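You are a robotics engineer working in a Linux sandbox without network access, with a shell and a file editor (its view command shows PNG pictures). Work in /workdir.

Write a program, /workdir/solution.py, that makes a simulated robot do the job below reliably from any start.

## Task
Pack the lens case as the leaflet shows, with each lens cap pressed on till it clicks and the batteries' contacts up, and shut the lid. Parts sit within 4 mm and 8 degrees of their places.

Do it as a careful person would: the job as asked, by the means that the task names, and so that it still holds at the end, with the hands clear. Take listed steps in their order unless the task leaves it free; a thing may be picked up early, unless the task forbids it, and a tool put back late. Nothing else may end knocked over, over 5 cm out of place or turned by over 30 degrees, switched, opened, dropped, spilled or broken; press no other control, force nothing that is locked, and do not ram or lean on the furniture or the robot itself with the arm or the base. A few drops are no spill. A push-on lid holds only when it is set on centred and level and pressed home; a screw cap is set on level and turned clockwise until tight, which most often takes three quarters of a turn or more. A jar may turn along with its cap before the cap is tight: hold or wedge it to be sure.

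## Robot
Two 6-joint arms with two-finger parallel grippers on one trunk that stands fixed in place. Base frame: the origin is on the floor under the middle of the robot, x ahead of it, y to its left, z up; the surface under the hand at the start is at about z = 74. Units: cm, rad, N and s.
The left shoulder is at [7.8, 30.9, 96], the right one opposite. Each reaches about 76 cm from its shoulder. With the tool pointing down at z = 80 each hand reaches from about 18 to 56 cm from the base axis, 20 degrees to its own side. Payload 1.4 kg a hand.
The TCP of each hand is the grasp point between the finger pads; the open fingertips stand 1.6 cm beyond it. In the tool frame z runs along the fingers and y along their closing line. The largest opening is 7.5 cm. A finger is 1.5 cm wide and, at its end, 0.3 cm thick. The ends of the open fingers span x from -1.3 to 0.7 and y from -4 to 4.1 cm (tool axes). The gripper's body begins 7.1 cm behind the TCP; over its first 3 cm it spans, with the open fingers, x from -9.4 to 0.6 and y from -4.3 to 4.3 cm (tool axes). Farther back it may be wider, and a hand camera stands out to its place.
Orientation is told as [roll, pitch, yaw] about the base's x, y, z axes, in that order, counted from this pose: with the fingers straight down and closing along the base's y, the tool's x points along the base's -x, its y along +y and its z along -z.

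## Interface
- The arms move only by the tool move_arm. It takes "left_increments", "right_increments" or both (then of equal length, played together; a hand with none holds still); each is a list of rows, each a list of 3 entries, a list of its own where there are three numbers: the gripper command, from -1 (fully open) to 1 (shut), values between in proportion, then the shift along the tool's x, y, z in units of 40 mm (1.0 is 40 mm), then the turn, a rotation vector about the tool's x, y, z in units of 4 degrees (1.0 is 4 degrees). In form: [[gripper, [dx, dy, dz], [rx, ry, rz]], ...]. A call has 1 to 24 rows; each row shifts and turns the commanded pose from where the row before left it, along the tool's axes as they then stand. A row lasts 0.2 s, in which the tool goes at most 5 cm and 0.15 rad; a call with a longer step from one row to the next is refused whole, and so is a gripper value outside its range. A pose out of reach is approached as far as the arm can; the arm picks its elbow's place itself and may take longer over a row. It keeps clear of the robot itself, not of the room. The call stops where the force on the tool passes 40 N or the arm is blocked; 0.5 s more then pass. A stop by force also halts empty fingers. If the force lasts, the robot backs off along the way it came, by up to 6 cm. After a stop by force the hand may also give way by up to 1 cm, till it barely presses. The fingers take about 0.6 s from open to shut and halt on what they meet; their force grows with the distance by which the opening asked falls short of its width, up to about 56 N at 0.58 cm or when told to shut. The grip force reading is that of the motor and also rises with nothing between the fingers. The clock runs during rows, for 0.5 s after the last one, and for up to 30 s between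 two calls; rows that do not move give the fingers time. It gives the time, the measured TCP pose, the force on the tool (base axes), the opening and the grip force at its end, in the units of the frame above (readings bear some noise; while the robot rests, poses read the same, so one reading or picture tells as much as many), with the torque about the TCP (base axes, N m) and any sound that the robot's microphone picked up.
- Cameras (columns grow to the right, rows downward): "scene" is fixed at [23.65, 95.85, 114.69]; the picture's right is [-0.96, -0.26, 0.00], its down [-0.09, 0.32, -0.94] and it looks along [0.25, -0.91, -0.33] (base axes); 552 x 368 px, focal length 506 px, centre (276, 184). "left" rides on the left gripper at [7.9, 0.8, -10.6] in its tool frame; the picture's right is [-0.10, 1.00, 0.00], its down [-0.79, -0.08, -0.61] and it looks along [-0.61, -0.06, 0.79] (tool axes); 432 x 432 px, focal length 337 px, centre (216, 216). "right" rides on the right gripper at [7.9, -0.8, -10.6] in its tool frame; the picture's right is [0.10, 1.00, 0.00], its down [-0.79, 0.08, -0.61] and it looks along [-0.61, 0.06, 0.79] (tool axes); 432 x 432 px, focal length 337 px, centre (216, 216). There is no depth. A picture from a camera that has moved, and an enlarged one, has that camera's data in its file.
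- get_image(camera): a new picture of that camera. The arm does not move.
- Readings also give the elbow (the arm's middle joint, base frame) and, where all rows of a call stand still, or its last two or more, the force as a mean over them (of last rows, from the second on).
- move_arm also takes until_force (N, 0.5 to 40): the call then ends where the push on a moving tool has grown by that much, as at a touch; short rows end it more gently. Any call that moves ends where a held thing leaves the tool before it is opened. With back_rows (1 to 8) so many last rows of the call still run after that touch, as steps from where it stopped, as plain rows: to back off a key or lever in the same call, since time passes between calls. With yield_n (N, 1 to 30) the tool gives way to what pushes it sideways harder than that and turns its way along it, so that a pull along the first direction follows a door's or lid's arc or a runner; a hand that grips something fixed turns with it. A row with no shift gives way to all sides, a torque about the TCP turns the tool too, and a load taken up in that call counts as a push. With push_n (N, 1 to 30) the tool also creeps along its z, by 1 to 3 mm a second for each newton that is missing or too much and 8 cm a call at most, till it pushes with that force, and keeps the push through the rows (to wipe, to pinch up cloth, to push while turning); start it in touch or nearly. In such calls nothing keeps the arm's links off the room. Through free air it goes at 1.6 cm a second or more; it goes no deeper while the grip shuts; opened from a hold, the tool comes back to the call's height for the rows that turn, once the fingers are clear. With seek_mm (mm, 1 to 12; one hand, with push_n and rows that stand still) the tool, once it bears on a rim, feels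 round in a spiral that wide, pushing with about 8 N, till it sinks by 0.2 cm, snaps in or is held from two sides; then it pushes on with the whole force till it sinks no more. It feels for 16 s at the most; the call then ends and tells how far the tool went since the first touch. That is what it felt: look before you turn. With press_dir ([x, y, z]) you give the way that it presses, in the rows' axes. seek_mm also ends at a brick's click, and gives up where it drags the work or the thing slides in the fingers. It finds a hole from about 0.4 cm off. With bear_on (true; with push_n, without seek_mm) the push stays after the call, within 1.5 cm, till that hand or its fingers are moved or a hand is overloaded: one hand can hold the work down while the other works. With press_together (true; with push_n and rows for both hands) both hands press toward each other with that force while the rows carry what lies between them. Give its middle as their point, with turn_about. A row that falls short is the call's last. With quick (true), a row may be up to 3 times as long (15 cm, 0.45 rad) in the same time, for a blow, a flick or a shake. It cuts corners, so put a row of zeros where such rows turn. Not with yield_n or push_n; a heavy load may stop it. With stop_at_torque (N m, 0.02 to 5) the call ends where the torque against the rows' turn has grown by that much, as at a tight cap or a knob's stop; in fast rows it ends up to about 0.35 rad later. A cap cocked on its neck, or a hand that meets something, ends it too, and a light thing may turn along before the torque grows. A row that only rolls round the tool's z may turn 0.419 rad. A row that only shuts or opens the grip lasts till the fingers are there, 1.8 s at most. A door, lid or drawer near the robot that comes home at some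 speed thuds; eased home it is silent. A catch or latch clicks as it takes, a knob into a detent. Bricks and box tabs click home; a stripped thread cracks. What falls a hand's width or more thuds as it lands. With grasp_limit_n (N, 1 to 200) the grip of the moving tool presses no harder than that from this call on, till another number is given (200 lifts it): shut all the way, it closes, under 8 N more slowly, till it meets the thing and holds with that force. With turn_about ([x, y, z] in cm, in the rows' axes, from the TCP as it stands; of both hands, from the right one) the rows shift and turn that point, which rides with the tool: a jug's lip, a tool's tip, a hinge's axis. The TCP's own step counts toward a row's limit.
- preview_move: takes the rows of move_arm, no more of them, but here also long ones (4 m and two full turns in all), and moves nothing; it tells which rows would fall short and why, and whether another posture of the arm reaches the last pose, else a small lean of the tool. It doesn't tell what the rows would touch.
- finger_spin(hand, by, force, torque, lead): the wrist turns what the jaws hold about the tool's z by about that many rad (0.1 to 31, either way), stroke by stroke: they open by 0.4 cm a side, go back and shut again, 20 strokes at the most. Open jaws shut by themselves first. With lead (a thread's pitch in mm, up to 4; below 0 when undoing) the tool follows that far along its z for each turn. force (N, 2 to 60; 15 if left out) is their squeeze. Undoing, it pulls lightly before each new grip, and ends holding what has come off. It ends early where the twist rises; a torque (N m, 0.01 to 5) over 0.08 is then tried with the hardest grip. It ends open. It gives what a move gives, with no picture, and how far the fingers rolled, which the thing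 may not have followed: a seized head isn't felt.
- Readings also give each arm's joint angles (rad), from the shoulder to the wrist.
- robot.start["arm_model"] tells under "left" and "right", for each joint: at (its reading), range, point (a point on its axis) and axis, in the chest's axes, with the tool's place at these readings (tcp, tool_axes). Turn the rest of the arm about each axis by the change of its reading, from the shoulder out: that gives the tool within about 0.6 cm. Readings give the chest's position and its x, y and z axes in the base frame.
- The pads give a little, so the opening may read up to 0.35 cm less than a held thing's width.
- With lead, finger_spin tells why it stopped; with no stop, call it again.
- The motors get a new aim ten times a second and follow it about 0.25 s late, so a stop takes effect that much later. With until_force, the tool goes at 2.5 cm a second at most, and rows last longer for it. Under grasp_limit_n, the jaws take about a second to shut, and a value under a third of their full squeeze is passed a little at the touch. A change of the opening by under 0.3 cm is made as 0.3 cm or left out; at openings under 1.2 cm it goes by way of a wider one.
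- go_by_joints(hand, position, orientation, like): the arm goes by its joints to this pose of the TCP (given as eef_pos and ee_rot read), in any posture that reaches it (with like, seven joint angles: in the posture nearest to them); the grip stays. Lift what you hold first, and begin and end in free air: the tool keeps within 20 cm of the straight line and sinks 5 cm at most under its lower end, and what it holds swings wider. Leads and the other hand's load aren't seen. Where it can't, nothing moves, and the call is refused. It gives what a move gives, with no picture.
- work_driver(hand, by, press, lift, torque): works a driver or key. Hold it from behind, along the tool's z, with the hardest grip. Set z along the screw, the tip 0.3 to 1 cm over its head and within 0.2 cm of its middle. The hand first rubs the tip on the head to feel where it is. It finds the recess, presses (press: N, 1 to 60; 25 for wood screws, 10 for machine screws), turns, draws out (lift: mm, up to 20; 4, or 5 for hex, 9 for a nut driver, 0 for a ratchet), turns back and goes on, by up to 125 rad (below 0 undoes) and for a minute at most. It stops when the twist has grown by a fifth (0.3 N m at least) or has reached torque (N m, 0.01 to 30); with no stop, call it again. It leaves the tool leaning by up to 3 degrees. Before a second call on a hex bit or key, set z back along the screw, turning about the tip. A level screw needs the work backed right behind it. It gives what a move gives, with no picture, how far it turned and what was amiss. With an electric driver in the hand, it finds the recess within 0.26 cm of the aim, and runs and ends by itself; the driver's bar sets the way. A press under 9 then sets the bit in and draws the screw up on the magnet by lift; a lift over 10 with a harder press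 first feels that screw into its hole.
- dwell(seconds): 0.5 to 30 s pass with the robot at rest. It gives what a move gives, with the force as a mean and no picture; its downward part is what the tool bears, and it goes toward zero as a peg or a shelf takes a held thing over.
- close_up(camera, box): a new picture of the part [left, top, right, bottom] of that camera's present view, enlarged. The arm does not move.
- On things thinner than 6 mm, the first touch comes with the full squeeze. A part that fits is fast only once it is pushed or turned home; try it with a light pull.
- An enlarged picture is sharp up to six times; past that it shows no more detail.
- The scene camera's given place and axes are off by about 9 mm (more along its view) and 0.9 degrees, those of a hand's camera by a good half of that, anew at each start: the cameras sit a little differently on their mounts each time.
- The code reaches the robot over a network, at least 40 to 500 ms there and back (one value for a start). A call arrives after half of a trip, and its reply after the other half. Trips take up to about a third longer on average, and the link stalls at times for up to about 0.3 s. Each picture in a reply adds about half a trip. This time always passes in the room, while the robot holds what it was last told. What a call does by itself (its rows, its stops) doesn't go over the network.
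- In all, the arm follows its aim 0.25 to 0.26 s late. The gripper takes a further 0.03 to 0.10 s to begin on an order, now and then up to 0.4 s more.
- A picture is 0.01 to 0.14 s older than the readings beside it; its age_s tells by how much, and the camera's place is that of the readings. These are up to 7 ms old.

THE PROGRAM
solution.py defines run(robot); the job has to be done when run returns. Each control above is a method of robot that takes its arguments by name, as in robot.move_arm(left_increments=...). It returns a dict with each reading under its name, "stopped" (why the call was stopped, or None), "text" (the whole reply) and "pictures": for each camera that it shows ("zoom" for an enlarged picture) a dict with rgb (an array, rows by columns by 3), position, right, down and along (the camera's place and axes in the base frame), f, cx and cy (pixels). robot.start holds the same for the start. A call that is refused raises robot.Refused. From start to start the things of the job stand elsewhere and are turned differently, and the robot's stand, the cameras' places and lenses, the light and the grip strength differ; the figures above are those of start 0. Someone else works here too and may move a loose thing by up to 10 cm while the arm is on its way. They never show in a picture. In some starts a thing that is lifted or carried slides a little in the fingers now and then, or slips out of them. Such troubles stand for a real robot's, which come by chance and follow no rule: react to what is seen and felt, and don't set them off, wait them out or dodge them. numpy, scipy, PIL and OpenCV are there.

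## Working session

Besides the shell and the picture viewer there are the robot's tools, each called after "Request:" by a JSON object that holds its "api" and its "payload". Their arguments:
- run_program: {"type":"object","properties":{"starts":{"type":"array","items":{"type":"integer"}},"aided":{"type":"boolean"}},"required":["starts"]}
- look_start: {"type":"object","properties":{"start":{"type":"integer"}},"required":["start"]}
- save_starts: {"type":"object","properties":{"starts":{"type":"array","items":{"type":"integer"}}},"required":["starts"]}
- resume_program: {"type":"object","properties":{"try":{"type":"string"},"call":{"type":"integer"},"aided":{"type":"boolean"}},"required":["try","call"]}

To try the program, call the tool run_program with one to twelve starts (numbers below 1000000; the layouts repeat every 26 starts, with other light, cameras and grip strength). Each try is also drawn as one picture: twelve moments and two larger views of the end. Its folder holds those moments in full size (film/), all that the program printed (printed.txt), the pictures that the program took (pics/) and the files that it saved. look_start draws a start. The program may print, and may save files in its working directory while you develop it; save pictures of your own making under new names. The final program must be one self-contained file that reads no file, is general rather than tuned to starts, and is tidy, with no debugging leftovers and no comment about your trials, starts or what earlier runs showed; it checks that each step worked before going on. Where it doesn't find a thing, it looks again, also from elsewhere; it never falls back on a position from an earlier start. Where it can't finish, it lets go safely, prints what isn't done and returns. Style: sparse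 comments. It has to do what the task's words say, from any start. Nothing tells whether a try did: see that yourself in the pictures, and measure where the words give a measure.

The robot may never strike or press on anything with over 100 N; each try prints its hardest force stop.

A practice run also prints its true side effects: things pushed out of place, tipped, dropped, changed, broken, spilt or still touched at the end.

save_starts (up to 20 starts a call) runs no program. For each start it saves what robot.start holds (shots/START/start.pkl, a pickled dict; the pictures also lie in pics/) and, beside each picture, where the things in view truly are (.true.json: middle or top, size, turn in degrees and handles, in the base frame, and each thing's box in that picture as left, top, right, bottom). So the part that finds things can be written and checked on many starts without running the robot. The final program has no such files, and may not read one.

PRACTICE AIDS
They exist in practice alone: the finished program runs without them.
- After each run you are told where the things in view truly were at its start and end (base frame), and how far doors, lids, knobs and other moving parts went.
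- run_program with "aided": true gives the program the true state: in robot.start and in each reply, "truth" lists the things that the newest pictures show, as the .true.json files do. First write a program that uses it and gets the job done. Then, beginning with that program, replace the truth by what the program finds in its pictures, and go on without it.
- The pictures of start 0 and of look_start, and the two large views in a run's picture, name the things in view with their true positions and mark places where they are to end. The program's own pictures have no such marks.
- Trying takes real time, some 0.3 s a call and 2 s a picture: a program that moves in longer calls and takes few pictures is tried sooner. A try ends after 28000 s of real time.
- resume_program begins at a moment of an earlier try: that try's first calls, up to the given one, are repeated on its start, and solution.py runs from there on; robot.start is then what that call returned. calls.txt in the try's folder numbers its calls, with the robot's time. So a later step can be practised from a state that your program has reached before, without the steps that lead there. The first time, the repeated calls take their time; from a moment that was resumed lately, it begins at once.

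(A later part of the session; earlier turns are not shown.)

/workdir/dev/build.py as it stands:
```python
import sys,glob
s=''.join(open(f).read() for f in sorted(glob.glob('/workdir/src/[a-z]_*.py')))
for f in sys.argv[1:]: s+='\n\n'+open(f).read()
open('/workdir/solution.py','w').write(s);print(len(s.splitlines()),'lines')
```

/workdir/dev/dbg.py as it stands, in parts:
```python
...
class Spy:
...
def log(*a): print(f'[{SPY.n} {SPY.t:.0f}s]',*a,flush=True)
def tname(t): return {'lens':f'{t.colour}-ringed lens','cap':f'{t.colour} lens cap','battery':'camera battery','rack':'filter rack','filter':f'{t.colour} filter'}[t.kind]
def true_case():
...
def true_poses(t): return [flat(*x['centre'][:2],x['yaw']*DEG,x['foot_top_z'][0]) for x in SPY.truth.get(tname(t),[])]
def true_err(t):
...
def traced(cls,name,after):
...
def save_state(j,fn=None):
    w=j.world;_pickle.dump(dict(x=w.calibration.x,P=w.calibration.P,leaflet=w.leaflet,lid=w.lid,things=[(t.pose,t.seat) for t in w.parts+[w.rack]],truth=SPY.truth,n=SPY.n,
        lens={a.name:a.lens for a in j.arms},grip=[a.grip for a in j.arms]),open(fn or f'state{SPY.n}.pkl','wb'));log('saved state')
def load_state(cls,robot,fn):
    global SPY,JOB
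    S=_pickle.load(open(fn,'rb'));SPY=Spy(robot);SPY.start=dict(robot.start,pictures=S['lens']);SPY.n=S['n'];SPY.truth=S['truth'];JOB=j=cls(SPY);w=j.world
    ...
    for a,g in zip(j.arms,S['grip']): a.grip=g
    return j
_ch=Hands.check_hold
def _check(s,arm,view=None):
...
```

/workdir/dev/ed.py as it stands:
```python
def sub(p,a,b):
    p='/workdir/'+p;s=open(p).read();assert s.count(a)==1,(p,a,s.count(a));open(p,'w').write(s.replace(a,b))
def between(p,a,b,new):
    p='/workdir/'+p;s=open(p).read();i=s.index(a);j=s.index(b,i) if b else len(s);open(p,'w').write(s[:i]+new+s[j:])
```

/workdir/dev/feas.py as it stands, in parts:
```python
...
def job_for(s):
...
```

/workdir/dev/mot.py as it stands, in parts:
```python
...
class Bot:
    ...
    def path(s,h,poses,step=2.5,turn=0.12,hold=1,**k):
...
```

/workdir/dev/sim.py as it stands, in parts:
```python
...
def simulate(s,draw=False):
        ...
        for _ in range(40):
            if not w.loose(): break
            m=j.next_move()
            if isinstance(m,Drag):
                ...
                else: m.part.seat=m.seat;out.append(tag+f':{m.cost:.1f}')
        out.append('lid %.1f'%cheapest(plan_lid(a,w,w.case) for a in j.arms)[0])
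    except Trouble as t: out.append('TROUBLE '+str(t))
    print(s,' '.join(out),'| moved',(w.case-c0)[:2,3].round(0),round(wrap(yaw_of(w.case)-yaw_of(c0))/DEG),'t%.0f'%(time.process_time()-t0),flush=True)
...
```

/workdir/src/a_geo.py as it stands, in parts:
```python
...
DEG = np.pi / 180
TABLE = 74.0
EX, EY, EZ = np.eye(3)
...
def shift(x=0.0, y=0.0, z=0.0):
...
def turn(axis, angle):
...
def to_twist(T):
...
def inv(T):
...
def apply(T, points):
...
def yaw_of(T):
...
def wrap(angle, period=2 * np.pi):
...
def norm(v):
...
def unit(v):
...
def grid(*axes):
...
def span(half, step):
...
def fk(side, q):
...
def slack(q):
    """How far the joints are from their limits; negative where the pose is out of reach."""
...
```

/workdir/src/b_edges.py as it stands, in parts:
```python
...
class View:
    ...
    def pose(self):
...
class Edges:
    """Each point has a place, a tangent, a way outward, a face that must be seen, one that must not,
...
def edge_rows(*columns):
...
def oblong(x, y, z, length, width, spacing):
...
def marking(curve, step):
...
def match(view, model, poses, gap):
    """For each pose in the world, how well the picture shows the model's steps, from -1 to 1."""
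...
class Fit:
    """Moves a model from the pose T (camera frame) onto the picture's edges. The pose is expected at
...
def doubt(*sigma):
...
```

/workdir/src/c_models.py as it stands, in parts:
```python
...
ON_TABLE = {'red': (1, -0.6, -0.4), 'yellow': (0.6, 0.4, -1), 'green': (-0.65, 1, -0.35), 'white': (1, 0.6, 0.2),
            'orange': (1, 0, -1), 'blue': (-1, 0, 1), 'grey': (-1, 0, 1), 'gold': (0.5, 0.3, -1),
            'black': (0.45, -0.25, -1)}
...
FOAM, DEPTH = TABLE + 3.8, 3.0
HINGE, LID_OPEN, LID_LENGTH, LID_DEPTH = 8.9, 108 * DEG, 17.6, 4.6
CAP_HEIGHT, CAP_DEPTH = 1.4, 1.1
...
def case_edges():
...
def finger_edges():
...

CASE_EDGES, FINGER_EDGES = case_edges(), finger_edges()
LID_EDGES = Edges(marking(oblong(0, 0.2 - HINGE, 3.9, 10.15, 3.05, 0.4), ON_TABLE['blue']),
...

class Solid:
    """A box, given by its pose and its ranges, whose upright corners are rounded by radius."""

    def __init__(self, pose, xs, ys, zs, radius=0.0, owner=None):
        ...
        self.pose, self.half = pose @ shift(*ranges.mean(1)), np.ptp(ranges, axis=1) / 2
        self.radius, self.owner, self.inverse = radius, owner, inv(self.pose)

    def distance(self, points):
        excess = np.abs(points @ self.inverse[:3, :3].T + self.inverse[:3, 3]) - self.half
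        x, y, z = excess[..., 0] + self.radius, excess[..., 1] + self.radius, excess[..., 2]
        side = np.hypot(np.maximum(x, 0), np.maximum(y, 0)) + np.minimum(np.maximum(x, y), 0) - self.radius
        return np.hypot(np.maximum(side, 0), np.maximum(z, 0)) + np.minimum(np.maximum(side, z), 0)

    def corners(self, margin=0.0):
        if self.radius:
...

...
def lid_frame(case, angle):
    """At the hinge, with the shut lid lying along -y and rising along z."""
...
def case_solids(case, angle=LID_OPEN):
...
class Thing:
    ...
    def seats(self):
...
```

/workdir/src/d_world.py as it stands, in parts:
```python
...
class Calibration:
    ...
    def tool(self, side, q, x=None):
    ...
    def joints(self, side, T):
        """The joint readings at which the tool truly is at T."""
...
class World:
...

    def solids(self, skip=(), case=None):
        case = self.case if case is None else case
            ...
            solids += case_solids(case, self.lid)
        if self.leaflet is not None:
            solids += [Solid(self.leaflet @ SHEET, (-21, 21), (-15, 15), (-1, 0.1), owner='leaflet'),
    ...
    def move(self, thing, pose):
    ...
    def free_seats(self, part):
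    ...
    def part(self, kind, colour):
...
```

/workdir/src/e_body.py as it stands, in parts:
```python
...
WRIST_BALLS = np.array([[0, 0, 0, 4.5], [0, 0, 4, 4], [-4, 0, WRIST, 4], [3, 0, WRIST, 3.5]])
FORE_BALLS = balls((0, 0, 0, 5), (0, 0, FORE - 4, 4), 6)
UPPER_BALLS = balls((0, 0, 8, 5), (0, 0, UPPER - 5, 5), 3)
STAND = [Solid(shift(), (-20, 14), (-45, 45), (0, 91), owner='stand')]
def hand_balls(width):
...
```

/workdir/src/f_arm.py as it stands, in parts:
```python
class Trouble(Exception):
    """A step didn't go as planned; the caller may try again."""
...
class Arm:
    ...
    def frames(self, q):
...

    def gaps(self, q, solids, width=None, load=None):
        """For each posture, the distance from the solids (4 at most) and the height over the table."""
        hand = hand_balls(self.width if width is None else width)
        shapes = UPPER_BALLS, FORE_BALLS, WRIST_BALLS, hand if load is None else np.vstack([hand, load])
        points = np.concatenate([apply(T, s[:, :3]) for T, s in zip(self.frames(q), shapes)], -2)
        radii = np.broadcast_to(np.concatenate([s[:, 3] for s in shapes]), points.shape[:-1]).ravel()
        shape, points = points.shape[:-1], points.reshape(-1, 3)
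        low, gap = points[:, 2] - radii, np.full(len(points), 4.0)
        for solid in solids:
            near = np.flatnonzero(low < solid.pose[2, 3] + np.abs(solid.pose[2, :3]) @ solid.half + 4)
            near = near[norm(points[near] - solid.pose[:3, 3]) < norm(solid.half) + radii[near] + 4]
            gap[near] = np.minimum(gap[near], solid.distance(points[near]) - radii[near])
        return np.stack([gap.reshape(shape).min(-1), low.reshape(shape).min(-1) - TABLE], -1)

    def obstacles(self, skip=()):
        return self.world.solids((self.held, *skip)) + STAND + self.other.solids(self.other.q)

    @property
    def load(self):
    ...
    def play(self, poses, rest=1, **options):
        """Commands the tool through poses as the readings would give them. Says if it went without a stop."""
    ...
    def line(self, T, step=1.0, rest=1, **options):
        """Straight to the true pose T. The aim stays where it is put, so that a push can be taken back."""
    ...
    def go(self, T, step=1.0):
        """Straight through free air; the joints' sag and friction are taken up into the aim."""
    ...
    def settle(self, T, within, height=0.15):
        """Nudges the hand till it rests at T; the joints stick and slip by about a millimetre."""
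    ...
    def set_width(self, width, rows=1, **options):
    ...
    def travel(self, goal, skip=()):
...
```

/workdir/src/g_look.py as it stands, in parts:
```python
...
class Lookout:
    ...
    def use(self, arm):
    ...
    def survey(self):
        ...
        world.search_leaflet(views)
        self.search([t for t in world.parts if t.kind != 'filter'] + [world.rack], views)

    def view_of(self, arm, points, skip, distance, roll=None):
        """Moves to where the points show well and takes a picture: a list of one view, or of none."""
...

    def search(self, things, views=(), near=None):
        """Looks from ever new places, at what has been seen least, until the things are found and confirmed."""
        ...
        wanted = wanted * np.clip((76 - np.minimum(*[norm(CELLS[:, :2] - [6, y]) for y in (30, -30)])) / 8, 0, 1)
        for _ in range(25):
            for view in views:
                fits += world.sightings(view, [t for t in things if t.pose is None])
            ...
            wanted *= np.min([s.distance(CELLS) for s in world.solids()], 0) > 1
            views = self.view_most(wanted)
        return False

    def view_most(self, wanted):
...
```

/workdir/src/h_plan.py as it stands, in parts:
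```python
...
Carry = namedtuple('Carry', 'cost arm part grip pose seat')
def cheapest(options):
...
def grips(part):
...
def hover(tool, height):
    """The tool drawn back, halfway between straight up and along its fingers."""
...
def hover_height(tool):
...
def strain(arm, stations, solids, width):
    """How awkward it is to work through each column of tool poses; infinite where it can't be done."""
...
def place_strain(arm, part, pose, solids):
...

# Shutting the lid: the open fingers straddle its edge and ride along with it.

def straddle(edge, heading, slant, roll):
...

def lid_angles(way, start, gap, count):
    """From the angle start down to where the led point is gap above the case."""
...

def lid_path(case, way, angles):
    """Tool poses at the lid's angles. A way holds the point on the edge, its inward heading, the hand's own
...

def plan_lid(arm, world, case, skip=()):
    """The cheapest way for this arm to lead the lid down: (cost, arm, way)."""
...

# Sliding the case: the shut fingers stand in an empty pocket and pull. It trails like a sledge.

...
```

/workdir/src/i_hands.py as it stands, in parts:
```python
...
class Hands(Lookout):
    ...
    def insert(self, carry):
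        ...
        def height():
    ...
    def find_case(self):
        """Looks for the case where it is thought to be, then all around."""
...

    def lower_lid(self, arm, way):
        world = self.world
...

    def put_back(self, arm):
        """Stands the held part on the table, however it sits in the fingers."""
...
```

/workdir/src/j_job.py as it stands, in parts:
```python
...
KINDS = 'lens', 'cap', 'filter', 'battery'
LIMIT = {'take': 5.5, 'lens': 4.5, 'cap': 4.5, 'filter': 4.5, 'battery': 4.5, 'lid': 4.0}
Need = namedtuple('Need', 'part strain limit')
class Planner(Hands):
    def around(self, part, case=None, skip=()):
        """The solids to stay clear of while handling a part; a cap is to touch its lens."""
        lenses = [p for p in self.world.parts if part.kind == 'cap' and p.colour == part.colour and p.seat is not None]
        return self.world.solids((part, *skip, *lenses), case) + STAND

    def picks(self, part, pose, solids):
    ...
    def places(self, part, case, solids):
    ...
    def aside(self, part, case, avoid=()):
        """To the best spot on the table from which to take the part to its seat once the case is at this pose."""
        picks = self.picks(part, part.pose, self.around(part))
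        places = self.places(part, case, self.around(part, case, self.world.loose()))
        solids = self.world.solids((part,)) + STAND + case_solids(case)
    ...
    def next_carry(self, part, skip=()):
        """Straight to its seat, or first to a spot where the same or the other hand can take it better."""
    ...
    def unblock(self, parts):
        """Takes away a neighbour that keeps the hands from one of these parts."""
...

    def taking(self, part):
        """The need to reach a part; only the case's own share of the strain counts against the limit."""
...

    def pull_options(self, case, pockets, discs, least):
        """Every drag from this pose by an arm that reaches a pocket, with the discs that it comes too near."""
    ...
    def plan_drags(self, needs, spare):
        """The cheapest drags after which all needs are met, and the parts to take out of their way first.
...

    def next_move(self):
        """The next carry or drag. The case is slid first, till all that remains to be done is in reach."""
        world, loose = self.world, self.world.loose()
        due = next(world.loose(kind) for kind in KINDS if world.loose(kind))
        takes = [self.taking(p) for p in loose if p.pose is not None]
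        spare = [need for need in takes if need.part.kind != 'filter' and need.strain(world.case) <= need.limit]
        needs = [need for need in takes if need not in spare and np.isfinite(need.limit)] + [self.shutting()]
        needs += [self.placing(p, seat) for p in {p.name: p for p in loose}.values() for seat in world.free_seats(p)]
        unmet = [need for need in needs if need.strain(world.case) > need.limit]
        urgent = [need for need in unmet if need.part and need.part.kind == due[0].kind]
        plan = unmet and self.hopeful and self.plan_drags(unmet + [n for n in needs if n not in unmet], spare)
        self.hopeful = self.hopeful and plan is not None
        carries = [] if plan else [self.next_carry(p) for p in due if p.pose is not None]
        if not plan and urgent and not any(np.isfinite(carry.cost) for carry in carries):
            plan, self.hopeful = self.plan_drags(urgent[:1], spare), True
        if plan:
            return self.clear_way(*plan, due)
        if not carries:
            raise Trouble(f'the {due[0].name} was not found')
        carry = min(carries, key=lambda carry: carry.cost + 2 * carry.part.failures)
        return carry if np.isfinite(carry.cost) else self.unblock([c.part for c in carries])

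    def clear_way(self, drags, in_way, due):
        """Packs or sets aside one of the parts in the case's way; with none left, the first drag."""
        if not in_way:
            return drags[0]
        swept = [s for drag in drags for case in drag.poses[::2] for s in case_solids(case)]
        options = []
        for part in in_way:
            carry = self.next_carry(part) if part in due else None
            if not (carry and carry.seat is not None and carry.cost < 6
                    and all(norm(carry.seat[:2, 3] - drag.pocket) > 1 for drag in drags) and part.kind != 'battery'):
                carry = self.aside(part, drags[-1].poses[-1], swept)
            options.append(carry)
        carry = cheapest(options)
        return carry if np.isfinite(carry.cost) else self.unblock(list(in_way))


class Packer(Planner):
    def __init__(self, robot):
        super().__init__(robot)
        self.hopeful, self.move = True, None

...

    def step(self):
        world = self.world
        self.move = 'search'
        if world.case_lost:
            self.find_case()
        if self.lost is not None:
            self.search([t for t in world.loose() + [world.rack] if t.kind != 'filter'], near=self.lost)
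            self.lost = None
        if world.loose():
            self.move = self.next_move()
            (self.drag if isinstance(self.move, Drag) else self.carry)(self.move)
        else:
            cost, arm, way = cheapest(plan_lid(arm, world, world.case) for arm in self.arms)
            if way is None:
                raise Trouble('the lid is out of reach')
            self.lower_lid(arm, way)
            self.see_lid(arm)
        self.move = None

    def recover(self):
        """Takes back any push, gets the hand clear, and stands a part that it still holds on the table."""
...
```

```bash
cd /workdir/dev; python - <<'E'
from ed import *
# faster distances
between('src/c_models.py','    def distance(self, points):','    def corners(','''    def distance(self, points):
        shape, inverse = points.shape[:-1], self.inverse.astype(points.dtype)
        x, y, z = np.abs(inverse[:3, :3] @ points.reshape(-1, 3).T + inverse[:3, 3:]) - self.core.astype(points.dtype)
        side = np.sqrt(np.maximum(x, 0) ** 2 + np.maximum(y, 0) ** 2) + np.minimum(np.maximum(x, y), 0) - self.radius
        return (np.sqrt(np.maximum(side, 0) ** 2 + np.maximum(z, 0) ** 2) + np.minimum(np.maximum(side, z), 0)).reshape(shape)

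''')
sub('src/c_models.py',"self.radius, self.owner, self.inverse = radius, owner, inv(self.pose)","self.radius, self.owner, self.inverse = float(radius), owner, inv(self.pose)\n        self.core, self.reach = (self.half - [radius, radius, 0])[:, None], np.abs(self.pose[:3, :3]) @ self.half")
between('src/f_arm.py','    def gaps(self','    def obstacles','''    def gaps(self, q, solids, width=None, load=None):
        """For each posture, the distance from the solids (4 at most) and the height over the table."""
        hand = hand_balls(self.width if width is None else width)
        shapes = UPPER_BALLS, FORE_BALLS, WRIST_BALLS, hand if load is None else np.vstack([hand, load])
        gap, low = np.full((2, q.size // 6), [[4.0], [np.inf]])
        for T, shape in zip(self.frames(q.reshape(-1, 6)), shapes):
            points, radii = apply(T.astype(np.float32), shape[:, :3].astype(np.float32)), shape[:, 3].astype(np.float32)
            axes = np.ascontiguousarray(points.T)
            least, most = (axes - radii[:, None]).min(1), (axes + radii[:, None]).max(1)
            low = np.minimum(low, least[2])
            for solid in solids:
                middle, reach = solid.pose[:3, 3:], solid.reach[:, None] + 4
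                near = np.flatnonzero(((least < middle + reach) & (most > middle - reach)).all(0))
                if len(near):
                    gap[near] = np.minimum(gap[near], (solid.distance(points[near]) - radii).min(1))
        return np.stack([gap, low - TABLE], -1).reshape(*q.shape[:-1], 2)

''')
between('src/d_world.py','    def solids(self','        if self.leaflet is not None:','''    def solids(self, skip=(), case=None, lid=None):
        case = self.case if case is None else case
        solids = [t.solid(None if t.seat is None else case @ t.seat) for t in self.parts + [self.rack]
                  if t.pose is not None and t not in skip]
        if self.case_known:
            solids += case_solids(case, self.lid if lid is None else lid)
''')
E
export OMP_NUM_THREADS=1; python prof.py 0 | head -32 | cut -c1-200
cat > dbg10.py <<'E'
from feas import *
for s,c in((10,'yellow'),(10,'white'),(21,'white')):
    j=job_for(s);w=j.world;p=w.part('cap',c);print(s,c,p.pose[:2,3],'leaflet local',(inv(w.leaflet)@p.pose)[:2,3],w.leaflet[:2,3],yaw_of(w.leaflet)/DEG,w.case[:2,3])
    arm=j.arms[0];tool=p.pose@grips(p);st=np.array([tool, shift(z=2.5) @ tool] + [hover(tool, k * hover_height(tool)) for k in (0.5, 1)]);q=arm.joints(st)
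    ok=slack(q).min(0)>0.03;print(ok.sum(0))
    for so in w.solids((*w.parts,'case','lid')):
        g=arm.gaps(q[:,ok],[so],6.8).min(0);print(so.owner if isinstance(so.owner,str) else so.owner.name,np.sort(g[:,0])[::-1][:8],np.sort(g[:,1])[::-1][:20])
E
python dbg10.py
```

```text
take red lens ('14.7 ms', np.float64(0.33)) 5.5 place ('14.7 ms', np.float64(0.95))
take yellow lens ('8.0 ms', np.float64(0.37)) 5.5 place ('15.0 ms', np.float64(0.73))
take green lens ('9.2 ms', np.float64(inf)) 5.5 place ('13.3 ms', np.float64(0.61))
take white lens ('10.1 ms', np.float64(0.33)) 5.5 place ('12.4 ms', np.float64(0.55))
take red cap ('11.4 ms', np.float64(0.34)) 5.5 place ('33.3 ms', np.float64(1.1))
take yellow cap ('13.8 ms', np.float64(inf)) 5.5 place ('38.4 ms', np.float64(0.92))
take green cap ('9.7 ms', np.float64(0.37)) 5.5 place ('31.1 ms', np.float64(0.87))
take white cap ('8.0 ms', np.float64(inf)) 5.5 place ('26.4 ms', np.float64(1.01))
take orange filter ('9.6 ms', np.float64(2.99)) 5.5 place ('13.8 ms', np.float64(0.92))
take blue filter ('5.8 ms', np.float64(0.43)) 5.5 place ('16.8 ms', np.float64(0.94))
take grey filter ('6.0 ms', np.float64(0.45)) 5.5 place ('13.8 ms', np.float64(0.95))
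take battery ('6.6 ms', np.float64(0.37)) 5.5 place ('14.7 ms', np.float64(0.93))
take battery ('7.4 ms', np.float64(0.34)) 5.5 place ('15.1 ms', np.float64(0.93))
lid ('116.9 ms', np.float64(1.0620322601166827))
pin ('4.7 ms', np.float64(0.6238601357966151))
aside ('692.6 ms', np.float64(2.685438959278104))
solids ('1.9 ms', 20)
         113343 function calls in 0.557 seconds

   Ordered by: internal time

   ncalls  tottime  percall  cumtime  percall filename:lineno(function)
      660    0.102    0.000    0.107    0.000 c_models.py:117(distance)
       60    0.083    0.001    0.389    0.006 f_arm.py:53(gaps)
      240    0.038    0.000    0.039    0.000 a_geo.py:57(apply)
     5160    0.037    0.000    0.037    0.000 {method 'reduce' of 'numpy.ufunc' objects}
     1020    0.025    0.000    0.035    0.000 a_geo.py:26(turn)
       60    0.020    0.000    0.031    0.001 a_geo.py:118(ik)
       60    0.019    0.000    0.045    0.001 a_geo.py:105(links)
     1890    0.015    0.000    0.052    0.000 a_geo.py:19(shift)
      120    0.012    0.000    0.032    0.000 h_plan.py:15(grips)
     2910    0.011    0.000    0.015    0.000 _twodim_base_impl.py:176(eye)
10 yellow [ 73.8 -14.7] leaflet local [49.762 -7.288] [74.091 35.592] -82.0 [48.714 -6.966]
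[0 0 0 0 0 0 0 0 0 3]
rack [4. 4. 4.] [-1.233 -1.233 -1.233]
leaflet [4. 4. 4.] [-1.233 -1.233 -1.233]
leaflet [4. 4. 4.] [-1.233 -1.233 -1.233]
10 white [67.3  3.2] leaflet local [ 31.131 -11.233] [74.091 35.592] -82.0 [48.714 -6.966]
[0 0 0 0 0 0 0 0 0 3]
rack [4. 4. 4.] [-1.233 -1.233 -1.233]
leaflet [4. 4. 4.] [-1.233 -1.233 -1.233]
leaflet [4. 4. 4.] [-1.233 -1.233 -1.233]
21 white [ 66.8 -10. ] leaflet local [41.467  1.559] [67.413 31.492] -93.0 [47.267  0.692]
[0 0 0 0 0 0 0 4 6 6]
rack [4. 4. 4. 4. 4. 4. 4. 4.] [ 0.299  0.299  0.299  0.299  0.299  0.299  0.293  0.293  0.293  0.293 -1.233 -1.233 -1.233 -1.233 -1.233 -1.233]
leaflet [4. 4. 4. 4. 4. 4. 4. 4.] [ 0.299  0.299  0.299  0.299  0.299  0.299  0.293  0.293  0.293  0.293 -1.233 -1.233 -1.233 -1.233 -1.233 -1.233]
leaflet [4. 4. 4. 4. 4. 4. 4. 4.] [ 0.299  0.299  0.299  0.299  0.299  0.299  0.293  0.293  0.293  0.293 -1.233 -1.233 -1.233 -1.233 -1.233 -1.233]Exception ignored on flushing sys.stdout:
BrokenPipeError: [Errno 32] Broken pipe
```

```bash
cd /workdir/dev; python - <<'E'
from ed import *
sub('src/c_models.py',"HINGE, LID_OPEN, LID_LENGTH, LID_DEPTH = 8.9, 108 * DEG, 17.6, 4.6","HINGE, LID_LENGTH, LID_DEPTH = 8.9, 17.6, 4.4\nLID_OPEN, LID_AJAR = 108 * DEG, 65 * DEG")
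between('src/h_plan.py','def lid_angles','def lid_path','''def lid_angles(way, start, goal, gap, count):
    """From the angle start to goal, but no lower than where the led point is gap above the case."""
    return np.linspace(start, np.maximum(goal, -gap / way[..., 1]), count, axis=-1)


''')
between('src/h_plan.py','def plan_lid','# Sliding the case','''def plan_lid(arm, world, case, start, goal, skip=()):
    """The cheapest way for this arm to lead the lid from one angle to another."""
    edges = [(x, -LID_LENGTH, np.pi / 2) for x in (-13, -9, -5, 5, 9, 13)] + [(-15.5, -15, 0), (15.5, -15, np.pi)]
    k, *rest = grid(range(len(edges)), span(0.9, 0.3), span(0.9, 0.3), span(0.6, 0.2), [0.45, 0.58], [-np.pi / 2, np.pi / 2])
    ways = np.c_[(np.array(edges)[k], *rest)]
    ways = ways[slack(arm.joints(lid_path(case, ways, np.full((1, 1), max(start, goal)))[:, 0])) > 0.04]
    angles = lid_angles(ways, start, goal, 2.2, 7)[:, [0, *range(7), 6]]
    tools = lid_path(case, ways, angles) @ shift(z=-5 * np.r_[1, np.zeros(7), goal > 0])
    q = arm.joints(tools)
    room = slack(q).min(1)
    cost = 0.1 / (np.abs(room) + 0.05) + np.square(ways[:, 3:6]).sum(1) + np.abs(np.diff(q, axis=1)).max((1, 2))
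    solids, hand = world.solids(('lid', *skip), case) + STAND, hand_balls(7.5)
    for best in np.split(np.argsort(np.where(room > 0.04, cost, np.inf))[:min(700, (room > 0.04).sum())], [40, 200]):
        for station in range(8, -1, -1):
            if len(best):
                points = apply(inv(lid_frame(case, angles[best, station])) @ tools[best, station], hand[:, :3])
                lid = np.min([s.distance(points + HINGE * EY) - hand[:, 3] for s in case_solids(shift(), 0)[2:]], (0, 2))
                rest = arm.gaps(q[best, station], solids, 7.5)
                best = best[(rest > [0.1 if station > 6 else 0.5, 1]).all(1) & (lid > 0.1)]
        if len(best):
            return Swing(cost[best[0]], arm, ways[best[0]], goal)
    return Swing(np.inf, arm, None, goal)


''')
sub('src/h_plan.py',"# Shutting the lid: the open fingers straddle its edge and ride along with it.\n","# Swinging the lid: the open fingers straddle its edge and ride along with it.\n\nSwing = namedtuple('Swing', 'cost arm way goal')\nLID_PLAY = 5 * DEG\n\n")
between('src/i_hands.py','    def lower_lid','    def put_back','''    def swing(self, swing):
        world, (_, arm, way, goal) = self.world, swing
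        self.use(arm)
        arm.set_width(7.5, 3)
        angles = lid_angles(way, world.lid, goal - LID_PLAY * (goal == LID_AJAR), 1.3, int(abs(goal - world.lid) / 0.05) + 2)
        tools = lid_path(world.case, way, angles)
        arm.travel(arm.joints(tools[0] @ shift(z=-5)))
        for back in (2.5, 0):
            arm.go(tools[0] @ shift(z=-back), 0.7)
            arm.settle(tools[0] @ shift(z=-back), 0.3, 0.3)
        arm.play(fk(arm.side, arm.joints(tools)))
        world.lid = goal
        if goal:
            arm.go(lid_path(world.case, way, np.array([goal]))[0], 0.5)
            arm.go(arm.tool @ shift(z=-5), 0.7)
        else:
            out = -(world.case @ turn(2, way[2]))[:3, 0]
            arm.line(shift(*2.4 * out - 0.3 * EZ) @ tools[-1], 0.2)
            arm.go(shift(*1.2 * out + 6 * EZ) @ arm.tool)
        self.see_lid(arm)

    def see_lid(self, arm):
        world, angles = self.world, np.radians(np.arange(-3, 112, 0.7))
        points = apply(lid_frame(world.case, world.lid), oblong(0, -HINGE, 2, 31, 17.4, 3)[0])
        for distance in (34, 42):
            for view in self.view_of(arm, points, ('case', 'lid', *world.parts), distance):
                scores = match(view, LID_EDGES, lid_frame(world.case, angles), 0.35)
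                fit = Fit(view, LID_EDGES, inv(view.pose) @ lid_frame(world.case, angles[scores.argmax()]),
                          (0.6, 0.4, 0.2, 0.1), doubt(0.3, 0.3, 0.2, 0.04, 0.004, 0.012))
                if fit.support > 0.5 and fit.count > 30:
                    angle = -to_twist(inv(world.case) @ fit.world)[3]
                    world.lid = 0.0 if angle < 3 * DEG else LID_OPEN if angle > LID_OPEN - 4 * DEG else angle
                    return

''')
between('src/c_models.py','CASE_EDGES, FINGER_EDGES =','class Solid','''def lid_edges():
    """The lid's outline against whatever lies beyond it, and its label."""
    rows, axes, half = [], np.eye(3), np.array([15.5, 8.7, 1.95])
    for k, first, second in zip(*grid(range(3), (-1, 1), (-1, 1))):
        a, b = first * axes[k - 1], second * axes[k - 2]
        place = (a + b + axes[k] * np.linspace(-0.85, 0.85, int(2 * half[k]))[:, None]) * half + [0, -HINGE, half[2]]
        if (a + b)[1] < 1:
            rows += [edge_rows(place, axes[k], unit(a + b), *faces, unit(ON_TABLE['orange'])) for faces in ((a, b), (b, a))]
    return Edges(*rows, marking(oblong(0, 0.2 - HINGE, 3.9, 10.15, 3.05, 0.6), ON_TABLE['blue']))


CASE_EDGES, FINGER_EDGES, LID_EDGES = case_edges(), finger_edges(), lid_edges()


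''')
# planner
sub('src/j_job.py','''    def around(self, part, case=None, skip=()):''','''    def around(self, part, case=None, skip=(), lid=None):''')
sub('src/j_job.py',"return self.world.solids((part, *skip, *lenses), case) + STAND","return self.world.solids((part, *skip, *lenses), case, lid) + STAND")
sub('src/j_job.py',"places = self.places(part, case, self.around(part, case, self.world.loose()))","places = self.places(part, case, self.around(part, case, self.world.loose(), LID_OPEN))")
between('src/j_job.py','    def taking','    def pull_options','''    def taking(self, part, *lids):
        """The need to reach a part with the lid at one of these angles. The limit allows for a far part's own strain."""
        def strain_at(case):
            return min(table.min() for lid in lids
                       for table in self.picks(part, part.pose, self.around(part, case, self.world.loose(), lid)).values())
        return Need(part, strain_at, max(LIMIT['take'], strain_at(shift(x=500)) + 1.5))

    def placing(self, part, seat):
        earlier = [p for p in self.world.loose() if KINDS.index(p.kind) <= KINDS.index(part.kind)]

        def strain_at(case):
            solids = self.around(part, case, self.world.loose(), LID_OPEN)
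            solids += [p.solid(case @ s) for p in earlier for s in p.seats() if norm(s[:2, 3] - seat[:2, 3]) > 1]
            return min(place_strain(arm, part, case @ seat, solids).min() for arm in self.arms)
        return Need(part, strain_at, LIMIT[part.kind])

    def shutting(self):
        def strain_at(case):
            return min(plan_lid(arm, self.world, case, LID_OPEN, 0.0, self.world.loose()).cost for arm in self.arms)
        return Need(None, strain_at, LIMIT['lid'])

    def swing_to(self, goal):
        return cheapest(plan_lid(arm, self.world, self.world.case, self.world.lid, goal) for arm in self.arms)

''')
between('src/j_job.py','    def next_move','    def clear_way','''    def next_move(self):
        """The case is slid till all is in reach, parts behind the lid are fetched with it half lowered, then all is packed."""
        world, case, loose = self.world, self.world.case, self.world.loose()
        if not loose:
            return self.swing_to(0.0)
        known = [p for p in loose if p.pose is not None]
        spare = [need for need in (self.taking(p, LID_OPEN) for p in known) if need.strain(case) <= need.limit]
        shut_in = [p for p in known if p not in [need.part for need in spare]]
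        behind = [n.part for n in (self.taking(p, min(world.lid, LID_AJAR) if world.lid > 1.4 else world.lid) for p in shut_in)
                  if n.part.kind != 'filter' and n.strain(case) <= n.limit and n.part.failures < 3]
        if world.lid < LID_OPEN:
            carry = cheapest([Carry(np.inf, *[None] * 5)] + [self.aside(p, case, case_solids(case)) for p in behind])
            return carry if np.isfinite(carry.cost) else self.swing_to(LID_OPEN)
        due = next(world.loose(kind) for kind in KINDS if world.loose(kind))
        needs = [self.taking(p, LID_OPEN) if p.kind == 'filter' else self.taking(p, LID_OPEN, LID_AJAR)
                 for p in shut_in + [need.part for need in spare if need.part.kind == 'filter']]
        needs = [need for need in needs if np.isfinite(need.limit)] + [self.shutting()]
        needs += [self.placing(p, seat) for p in {p.name: p for p in loose}.values() for seat in world.free_seats(p)]
        spare = [need for need in spare if need.part.kind != 'filter']
        unmet = [need for need in needs if need.strain(case) > need.limit]
        if len(known) < len(loose) and self.peeks < 2 and np.isfinite(self.swing_to(LID_AJAR).cost):
            self.peeks += 1
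            return self.swing_to(LID_AJAR)
        plan = unmet and self.hopeful and self.plan_drags(unmet + [n for n in needs if n not in unmet], spare)
        self.hopeful = self.hopeful and plan is not None
        if plan:
            return self.clear_way(*plan, due)
        carries = [self.next_carry(p) for p in due if p.pose is not None and p not in behind]
        carry = min(carries, key=lambda carry: carry.cost + 2 * carry.part.failures, default=None)
        if behind and np.isfinite(self.swing_to(LID_AJAR).cost):
            self.hopeful = True
            return self.swing_to(LID_AJAR)
        if carry and np.isfinite(carry.cost):
            return carry
        for need in unmet:
            plan = need.part in due and self.plan_drags([need], spare)
            if plan:
                return self.clear_way(*plan, due)
        if not carries:
            raise Trouble(f'the {due[0].name} was not found')
        return self.unblock([carry.part for carry in carries])

''')
between('src/j_job.py','    def step(self)','    def recover','''    def step(self):
        world = self.world
        self.move = 'search'
        if world.case_lost:
            self.find_case()
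        if self.lost is not None:
            self.search([t for t in world.loose() + [world.rack] if t.kind != 'filter'], near=self.lost)
            self.lost = None
        self.move = self.next_move()
        if isinstance(self.move, Swing):
            if self.move.way is None:
                raise Trouble('the lid is out of reach')
            self.swing(self.move)
            if any(p.pose is None for p in world.parts):
                self.lost = (world.case @ shift(y=HINGE + 9))[:3, 3]
        else:
            (self.drag if isinstance(self.move, Drag) else self.carry)(self.move)
        self.move = None

''')
sub('src/j_job.py',"self.hopeful, self.move = True, None","self.hopeful, self.move, self.peeks = True, None, 0")
sub('dev/sim.py',"            else:\n                tag","            elif isinstance(m,Swing):\n                w.lid=m.goal;out.append(f'LID{m.goal/DEG:.0f}:{m.cost:.1f}')\n                if m.goal==0 or m.way is None: break\n            else:\n                tag")
sub('dev/sim.py',"            if not w.loose(): break\n","")
sub('dev/sim.py',"        out.append('lid %.1f'%cheapest(plan_lid(a,w,w.case) for a in j.arms)[0])\n","")
E
time timeout 570 bash par.sh sim.py 0 1 2 3 4 5 6 7 8 9 11 12 | sort -n
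```

```text
0 DRAG(r p10,-4 3) LID65:0.8 *gL24l *yC0r LID108:0.8 gL8l:1.1 yL8l:1.1 rL0l:1.4 wL8l:1.8 yC0r:1.2 gC0r:1.2 wC8r:2.1 rC8r:2.5 bF8l:1.4 gF8l:1.4 oF48l:6.2 B0r:1.3 B0r:1.3 LID0:1.2 | moved [-1.  2.] -6 t22
1 LID65:0.8 *wL40r LID108:0.8 wL8r:1.0 yL8l:1.2 rL8l:1.4 gL8l:1.6 gC0r:1.3 wC8r:1.4 yC0r:1.5 rC16r:2.5 oF8l:1.3 bF8l:1.4 gF8l:1.4 B0r:1.2 B0r:1.4 LID0:1.1 | moved [0. 0.] 0 t13
2 LID65:0.7 *yC0r *B16r LID108:0.7 yL8r:1.1 wL24l:2.0 gL32l:3.0 *rL0l rL24r:2.1 wC0r:0.8 gC0r:1.1 yC0r:1.2 rC16r:2.6 oF32r:3.0 gF32r:3.4 bF48r:5.1 B8r:1.5 B8r:1.6 LID0:1.2 | moved [0. 0.] 0 t21
3 rL24l:2.1 yL32l:2.7 *wL0l wL24r:1.7 gL40l:3.9 wC0r:2.1 gC8r:2.6 rC32r:4.0 yC48r:6.7 bF8l:1.6 oF16l:1.7 gF16l:1.9 B0r:1.5 B0r:1.5 LID0:1.4 | moved [0. 0.] 0 t14
4 LID65:0.6 *gC16r LID108:0.6 yL24r:2.1 *gL0l gL8r:0.9 rL24r:2.5 wL32l:2.6 wC0r:0.8 gC0r:0.9 yC16r:2.4 rC24r:3.1 gF24l:2.3 bF32l:3.0 oF40l:4.0 B8r:1.6 B0r:1.9 LID0:0.7 | moved [0. 0.] 0 t15
5 gL8r:1.1 yL8l:1.3 rL8l:1.3 wL32l:2.6 gC8r:1.4 yC0r:1.4 rC0r:1.4 wC8r:2.5 bF0l:1.3 oF0l:1.4 gF0l:1.4 B0r:1.3 B16r:2.3 LID0:1.3 | moved [0. 0.] 0 t11
6 LID65:1.1 *yC48r *rC48r LID108:1.1 yL8l:1.2 rL0l:1.5 gL16l:1.5 wL32l:2.6 wC0r:1.4 yC0l:1.5 rC8l:1.8 gC16r:2.3 bF8l:1.3 oF8l:1.4 gF8l:1.4 B0r:1.3 B8r:1.4 LID0:1.5 | moved [0. 0.] 0 t14
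7 LID65:0.7 *rL16r LID108:0.7 yL8r:1.2 rL8r:1.4 gL24l:2.1 wL40r:3.6 rC0r:1.5 yC0r:1.5 wC8r:1.9 gC40r:5.4 bF8l:1.4 gF8l:1.5 oF0l:1.7 B0r:1.4 B8r:1.5 LID0:1.3 | moved [0. 0.] 0 t15
8 *wC24r DRAG(l p-3,4 11) yL16l:1.4 rL8l:2.0 gL32l:3.0 *wL0l wL48r:4.8 rC0l:1.6 yC16r:2.2 gC32r:4.2 wC48r:5.6 oF16l:1.7 bF24l:2.7 *gF8l gF8r:1.5 B24r:2.3 B40r:4.1 LID0:0.9 | moved [-7. -7.] 13 t37
9 DRAG(r p11,4 3) LID65:0.7 *yC16r *wC40r LID108:0.7 gL24r:1.8 wL24l:1.9 yL40l:3.8 rL40r:3.8 wC0r:0.9 yC8r:1.6 rC32r:4.1 gC32r:5.3 gF24l:2.7 bF40l:4.1 oF48l:5.5 B0r:1.3 B0r:1.4 LID0:1.0 | moved [3. 0.] 2 t23
11 LID65:0.7 *gC32l LID108:0.7 wL8l:0.9 gL0l:1.0 yL0l:1.1 rL0l:1.4 wC0r:1.4 gC0l:1.5 yC8l:2.0 *rC8r rC8l:2.6 oF0l:1.4 gF8l:1.5 bF16l:1.9 B0l:1.5 B24r:2.3 LID0:1.1 | moved [0. 0.] 0 t16
12 LID65:0.8 *gL32r *rC32r LID108:0.8 gL8r:1.0 yL8l:1.2 rL0l:1.4 wL32l:2.5 gC0r:1.3 wC0r:1.6 rC16r:2.4 yC48r:7.0 bF0l:1.3 gF8l:1.4 oF0l:1.6 B0r:1.3 B0r:1.3 LID0:1.1 | moved [0. 0.] 0 t19
real	2m6.504s
user	3m37.173s
sys	0m5.699s
```

```bash
cd /workdir; cat > dev/full.py <<'E'
def _tilt(T): return round(np.degrees(np.arccos(np.clip(-T[2,2],-1,1))))
def _nm(s,m):
    if isinstance(m,Drag): log('MOVE drag',m.arm.name,m.pocket,m.way,m.length,'from',s.world.case[:2,3],round(yaw_of(s.world.case)/DEG),'to',m.poses[-1][:2,3],round(yaw_of(m.poses[-1])/DEG))
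    elif isinstance(m,Swing): log('MOVE lid',m.arm.name,round(m.goal/DEG),round(m.cost,1),m.way)
    else: log('MOVE',m.part.name,m.arm.name,'tilt',_tilt(m.grip),'cost',round(m.cost,1),'from',m.part.pose[:2,3],'err',true_err(m.part),'SEAT' if m.seat is not None else f'aside {m.pose[:2,3]}')
_next=Packer.next_move
def _n(s):
    save_state(s);m=_next(s);_nm(s,m);return m
Packer.next_move=_n
def _truth(part,seat):
    if 'lens case' not in SPY.truth or not true_poses(part): return ''
    P=min([inv(true_case()@seat)@P for P in true_poses(part)],key=lambda P:norm(P[:3,3]))
    return f"TRUE {P[:3,3]} yaw {round(wrap(yaw_of(P),np.pi)/DEG) if part.period else 0} tilt {[t['tilt'] for t in SPY.truth[tname(part)]]}"
def _ins(s,r,arm,target,height): log('  IN',r,f'h {height():.2f}',arm.heard[-30:],arm.force)
traced(Hands,'slide_in',_ins);traced(Hands,'press_on',_ins)
traced(Hands,'sight',lambda s,r,arm,seat:log('  sight unseen',s.unseen,'est',(inv(r)@arm.tool@arm.hold)[:3,3],_truth(arm.held,seat)))
traced(Hands,'see_lid',lambda s,r,arm:log('  lid',round(s.world.lid/DEG,1),[t['now'] for t in SPY.truth.get('lens case lid',[])]))
traced(Hands,'find_case',lambda s,r:log('  case',s.world.case[:2,3],round(yaw_of(s.world.case)/DEG),(true_case()[:2,3],round(yaw_of(true_case())/DEG)) if SPY.truth else ''))
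traced(Lookout,'search',lambda s,r,*a,**k:log('  search',r,[(t.name,true_err(t)) for t in s.world.parts+[s.world.rack] if t.seat is None and (true_err(t) in('none',) or true_err(t)!='?' and true_err(t)>0.7)],'leaflet',s.world.leaflet is not None))
_rec=Packer.recover
def _r(s): log('RECOVER');_rec(s)
Packer.recover=_r
_run=run
def run(robot):
    global SPY,JOB
    SPY=Spy(robot);init=Packer.__init__
    def new(s,r):
        global JOB
        init(s,r);JOB=s
    Packer.__init__=new
    if RESUME:
        j=load_state(Packer,robot,RESUME);Packer.__new__=lambda c,r:j;Packer.__init__=lambda s,r:None;j.survey=lambda:None
    try: _run(SPY)
    except Exception: _tb.print_exc(file=_sys.stdout)
    log('END cpu',round(_time.process_time()))
import sys as _sys
RESUME=None
E
python - <<'E'
import sys;sys.path.insert(0,'dev')
from ed import *
sub('dev/dbg.py',";log('saved state')","")
sub('dev/dbg.py',"grip=[a.grip for a in j.arms])","grip=[a.grip for a in j.arms],more={k:getattr(j,k,None) for k in('hopeful','peeks')})")
sub('dev/dbg.py',"    return j\n","    j.__dict__.update(S.get('more',{}))\n    return j\n")
sub('src/g_look.py',"    def search(self, things, views=(), near=None):","    def search(self, things, views=(), near=None, looks=20):")
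sub('src/g_look.py',"        for _ in range(25):\n","        for left in range(looks, -1, -1):\n")
sub('src/g_look.py',"            views = self.view_most(wanted)\n","            views = self.view_most(wanted) if left else []\n")
sub('src/g_look.py',"+ [world.rack], views)","+ [world.rack], views, looks=8)")
E
cat > dev/b.sh <<'E'
# usage: b.sh [state.pkl] [extra appendix...]
cd /workdir; st=$1; [ -n "$st" ] && shift
if [ -n "$st" ] && [ "$st" != - ]; then echo "RESUME='/workdir/runs/$st'" > /tmp/res.py; else echo > /tmp/res.py; fi
python dev/build.py dev/dbg.py dev/full.py /tmp/res.py "$@"
E
bash dev/b.sh
```

```text
2074 lines
```

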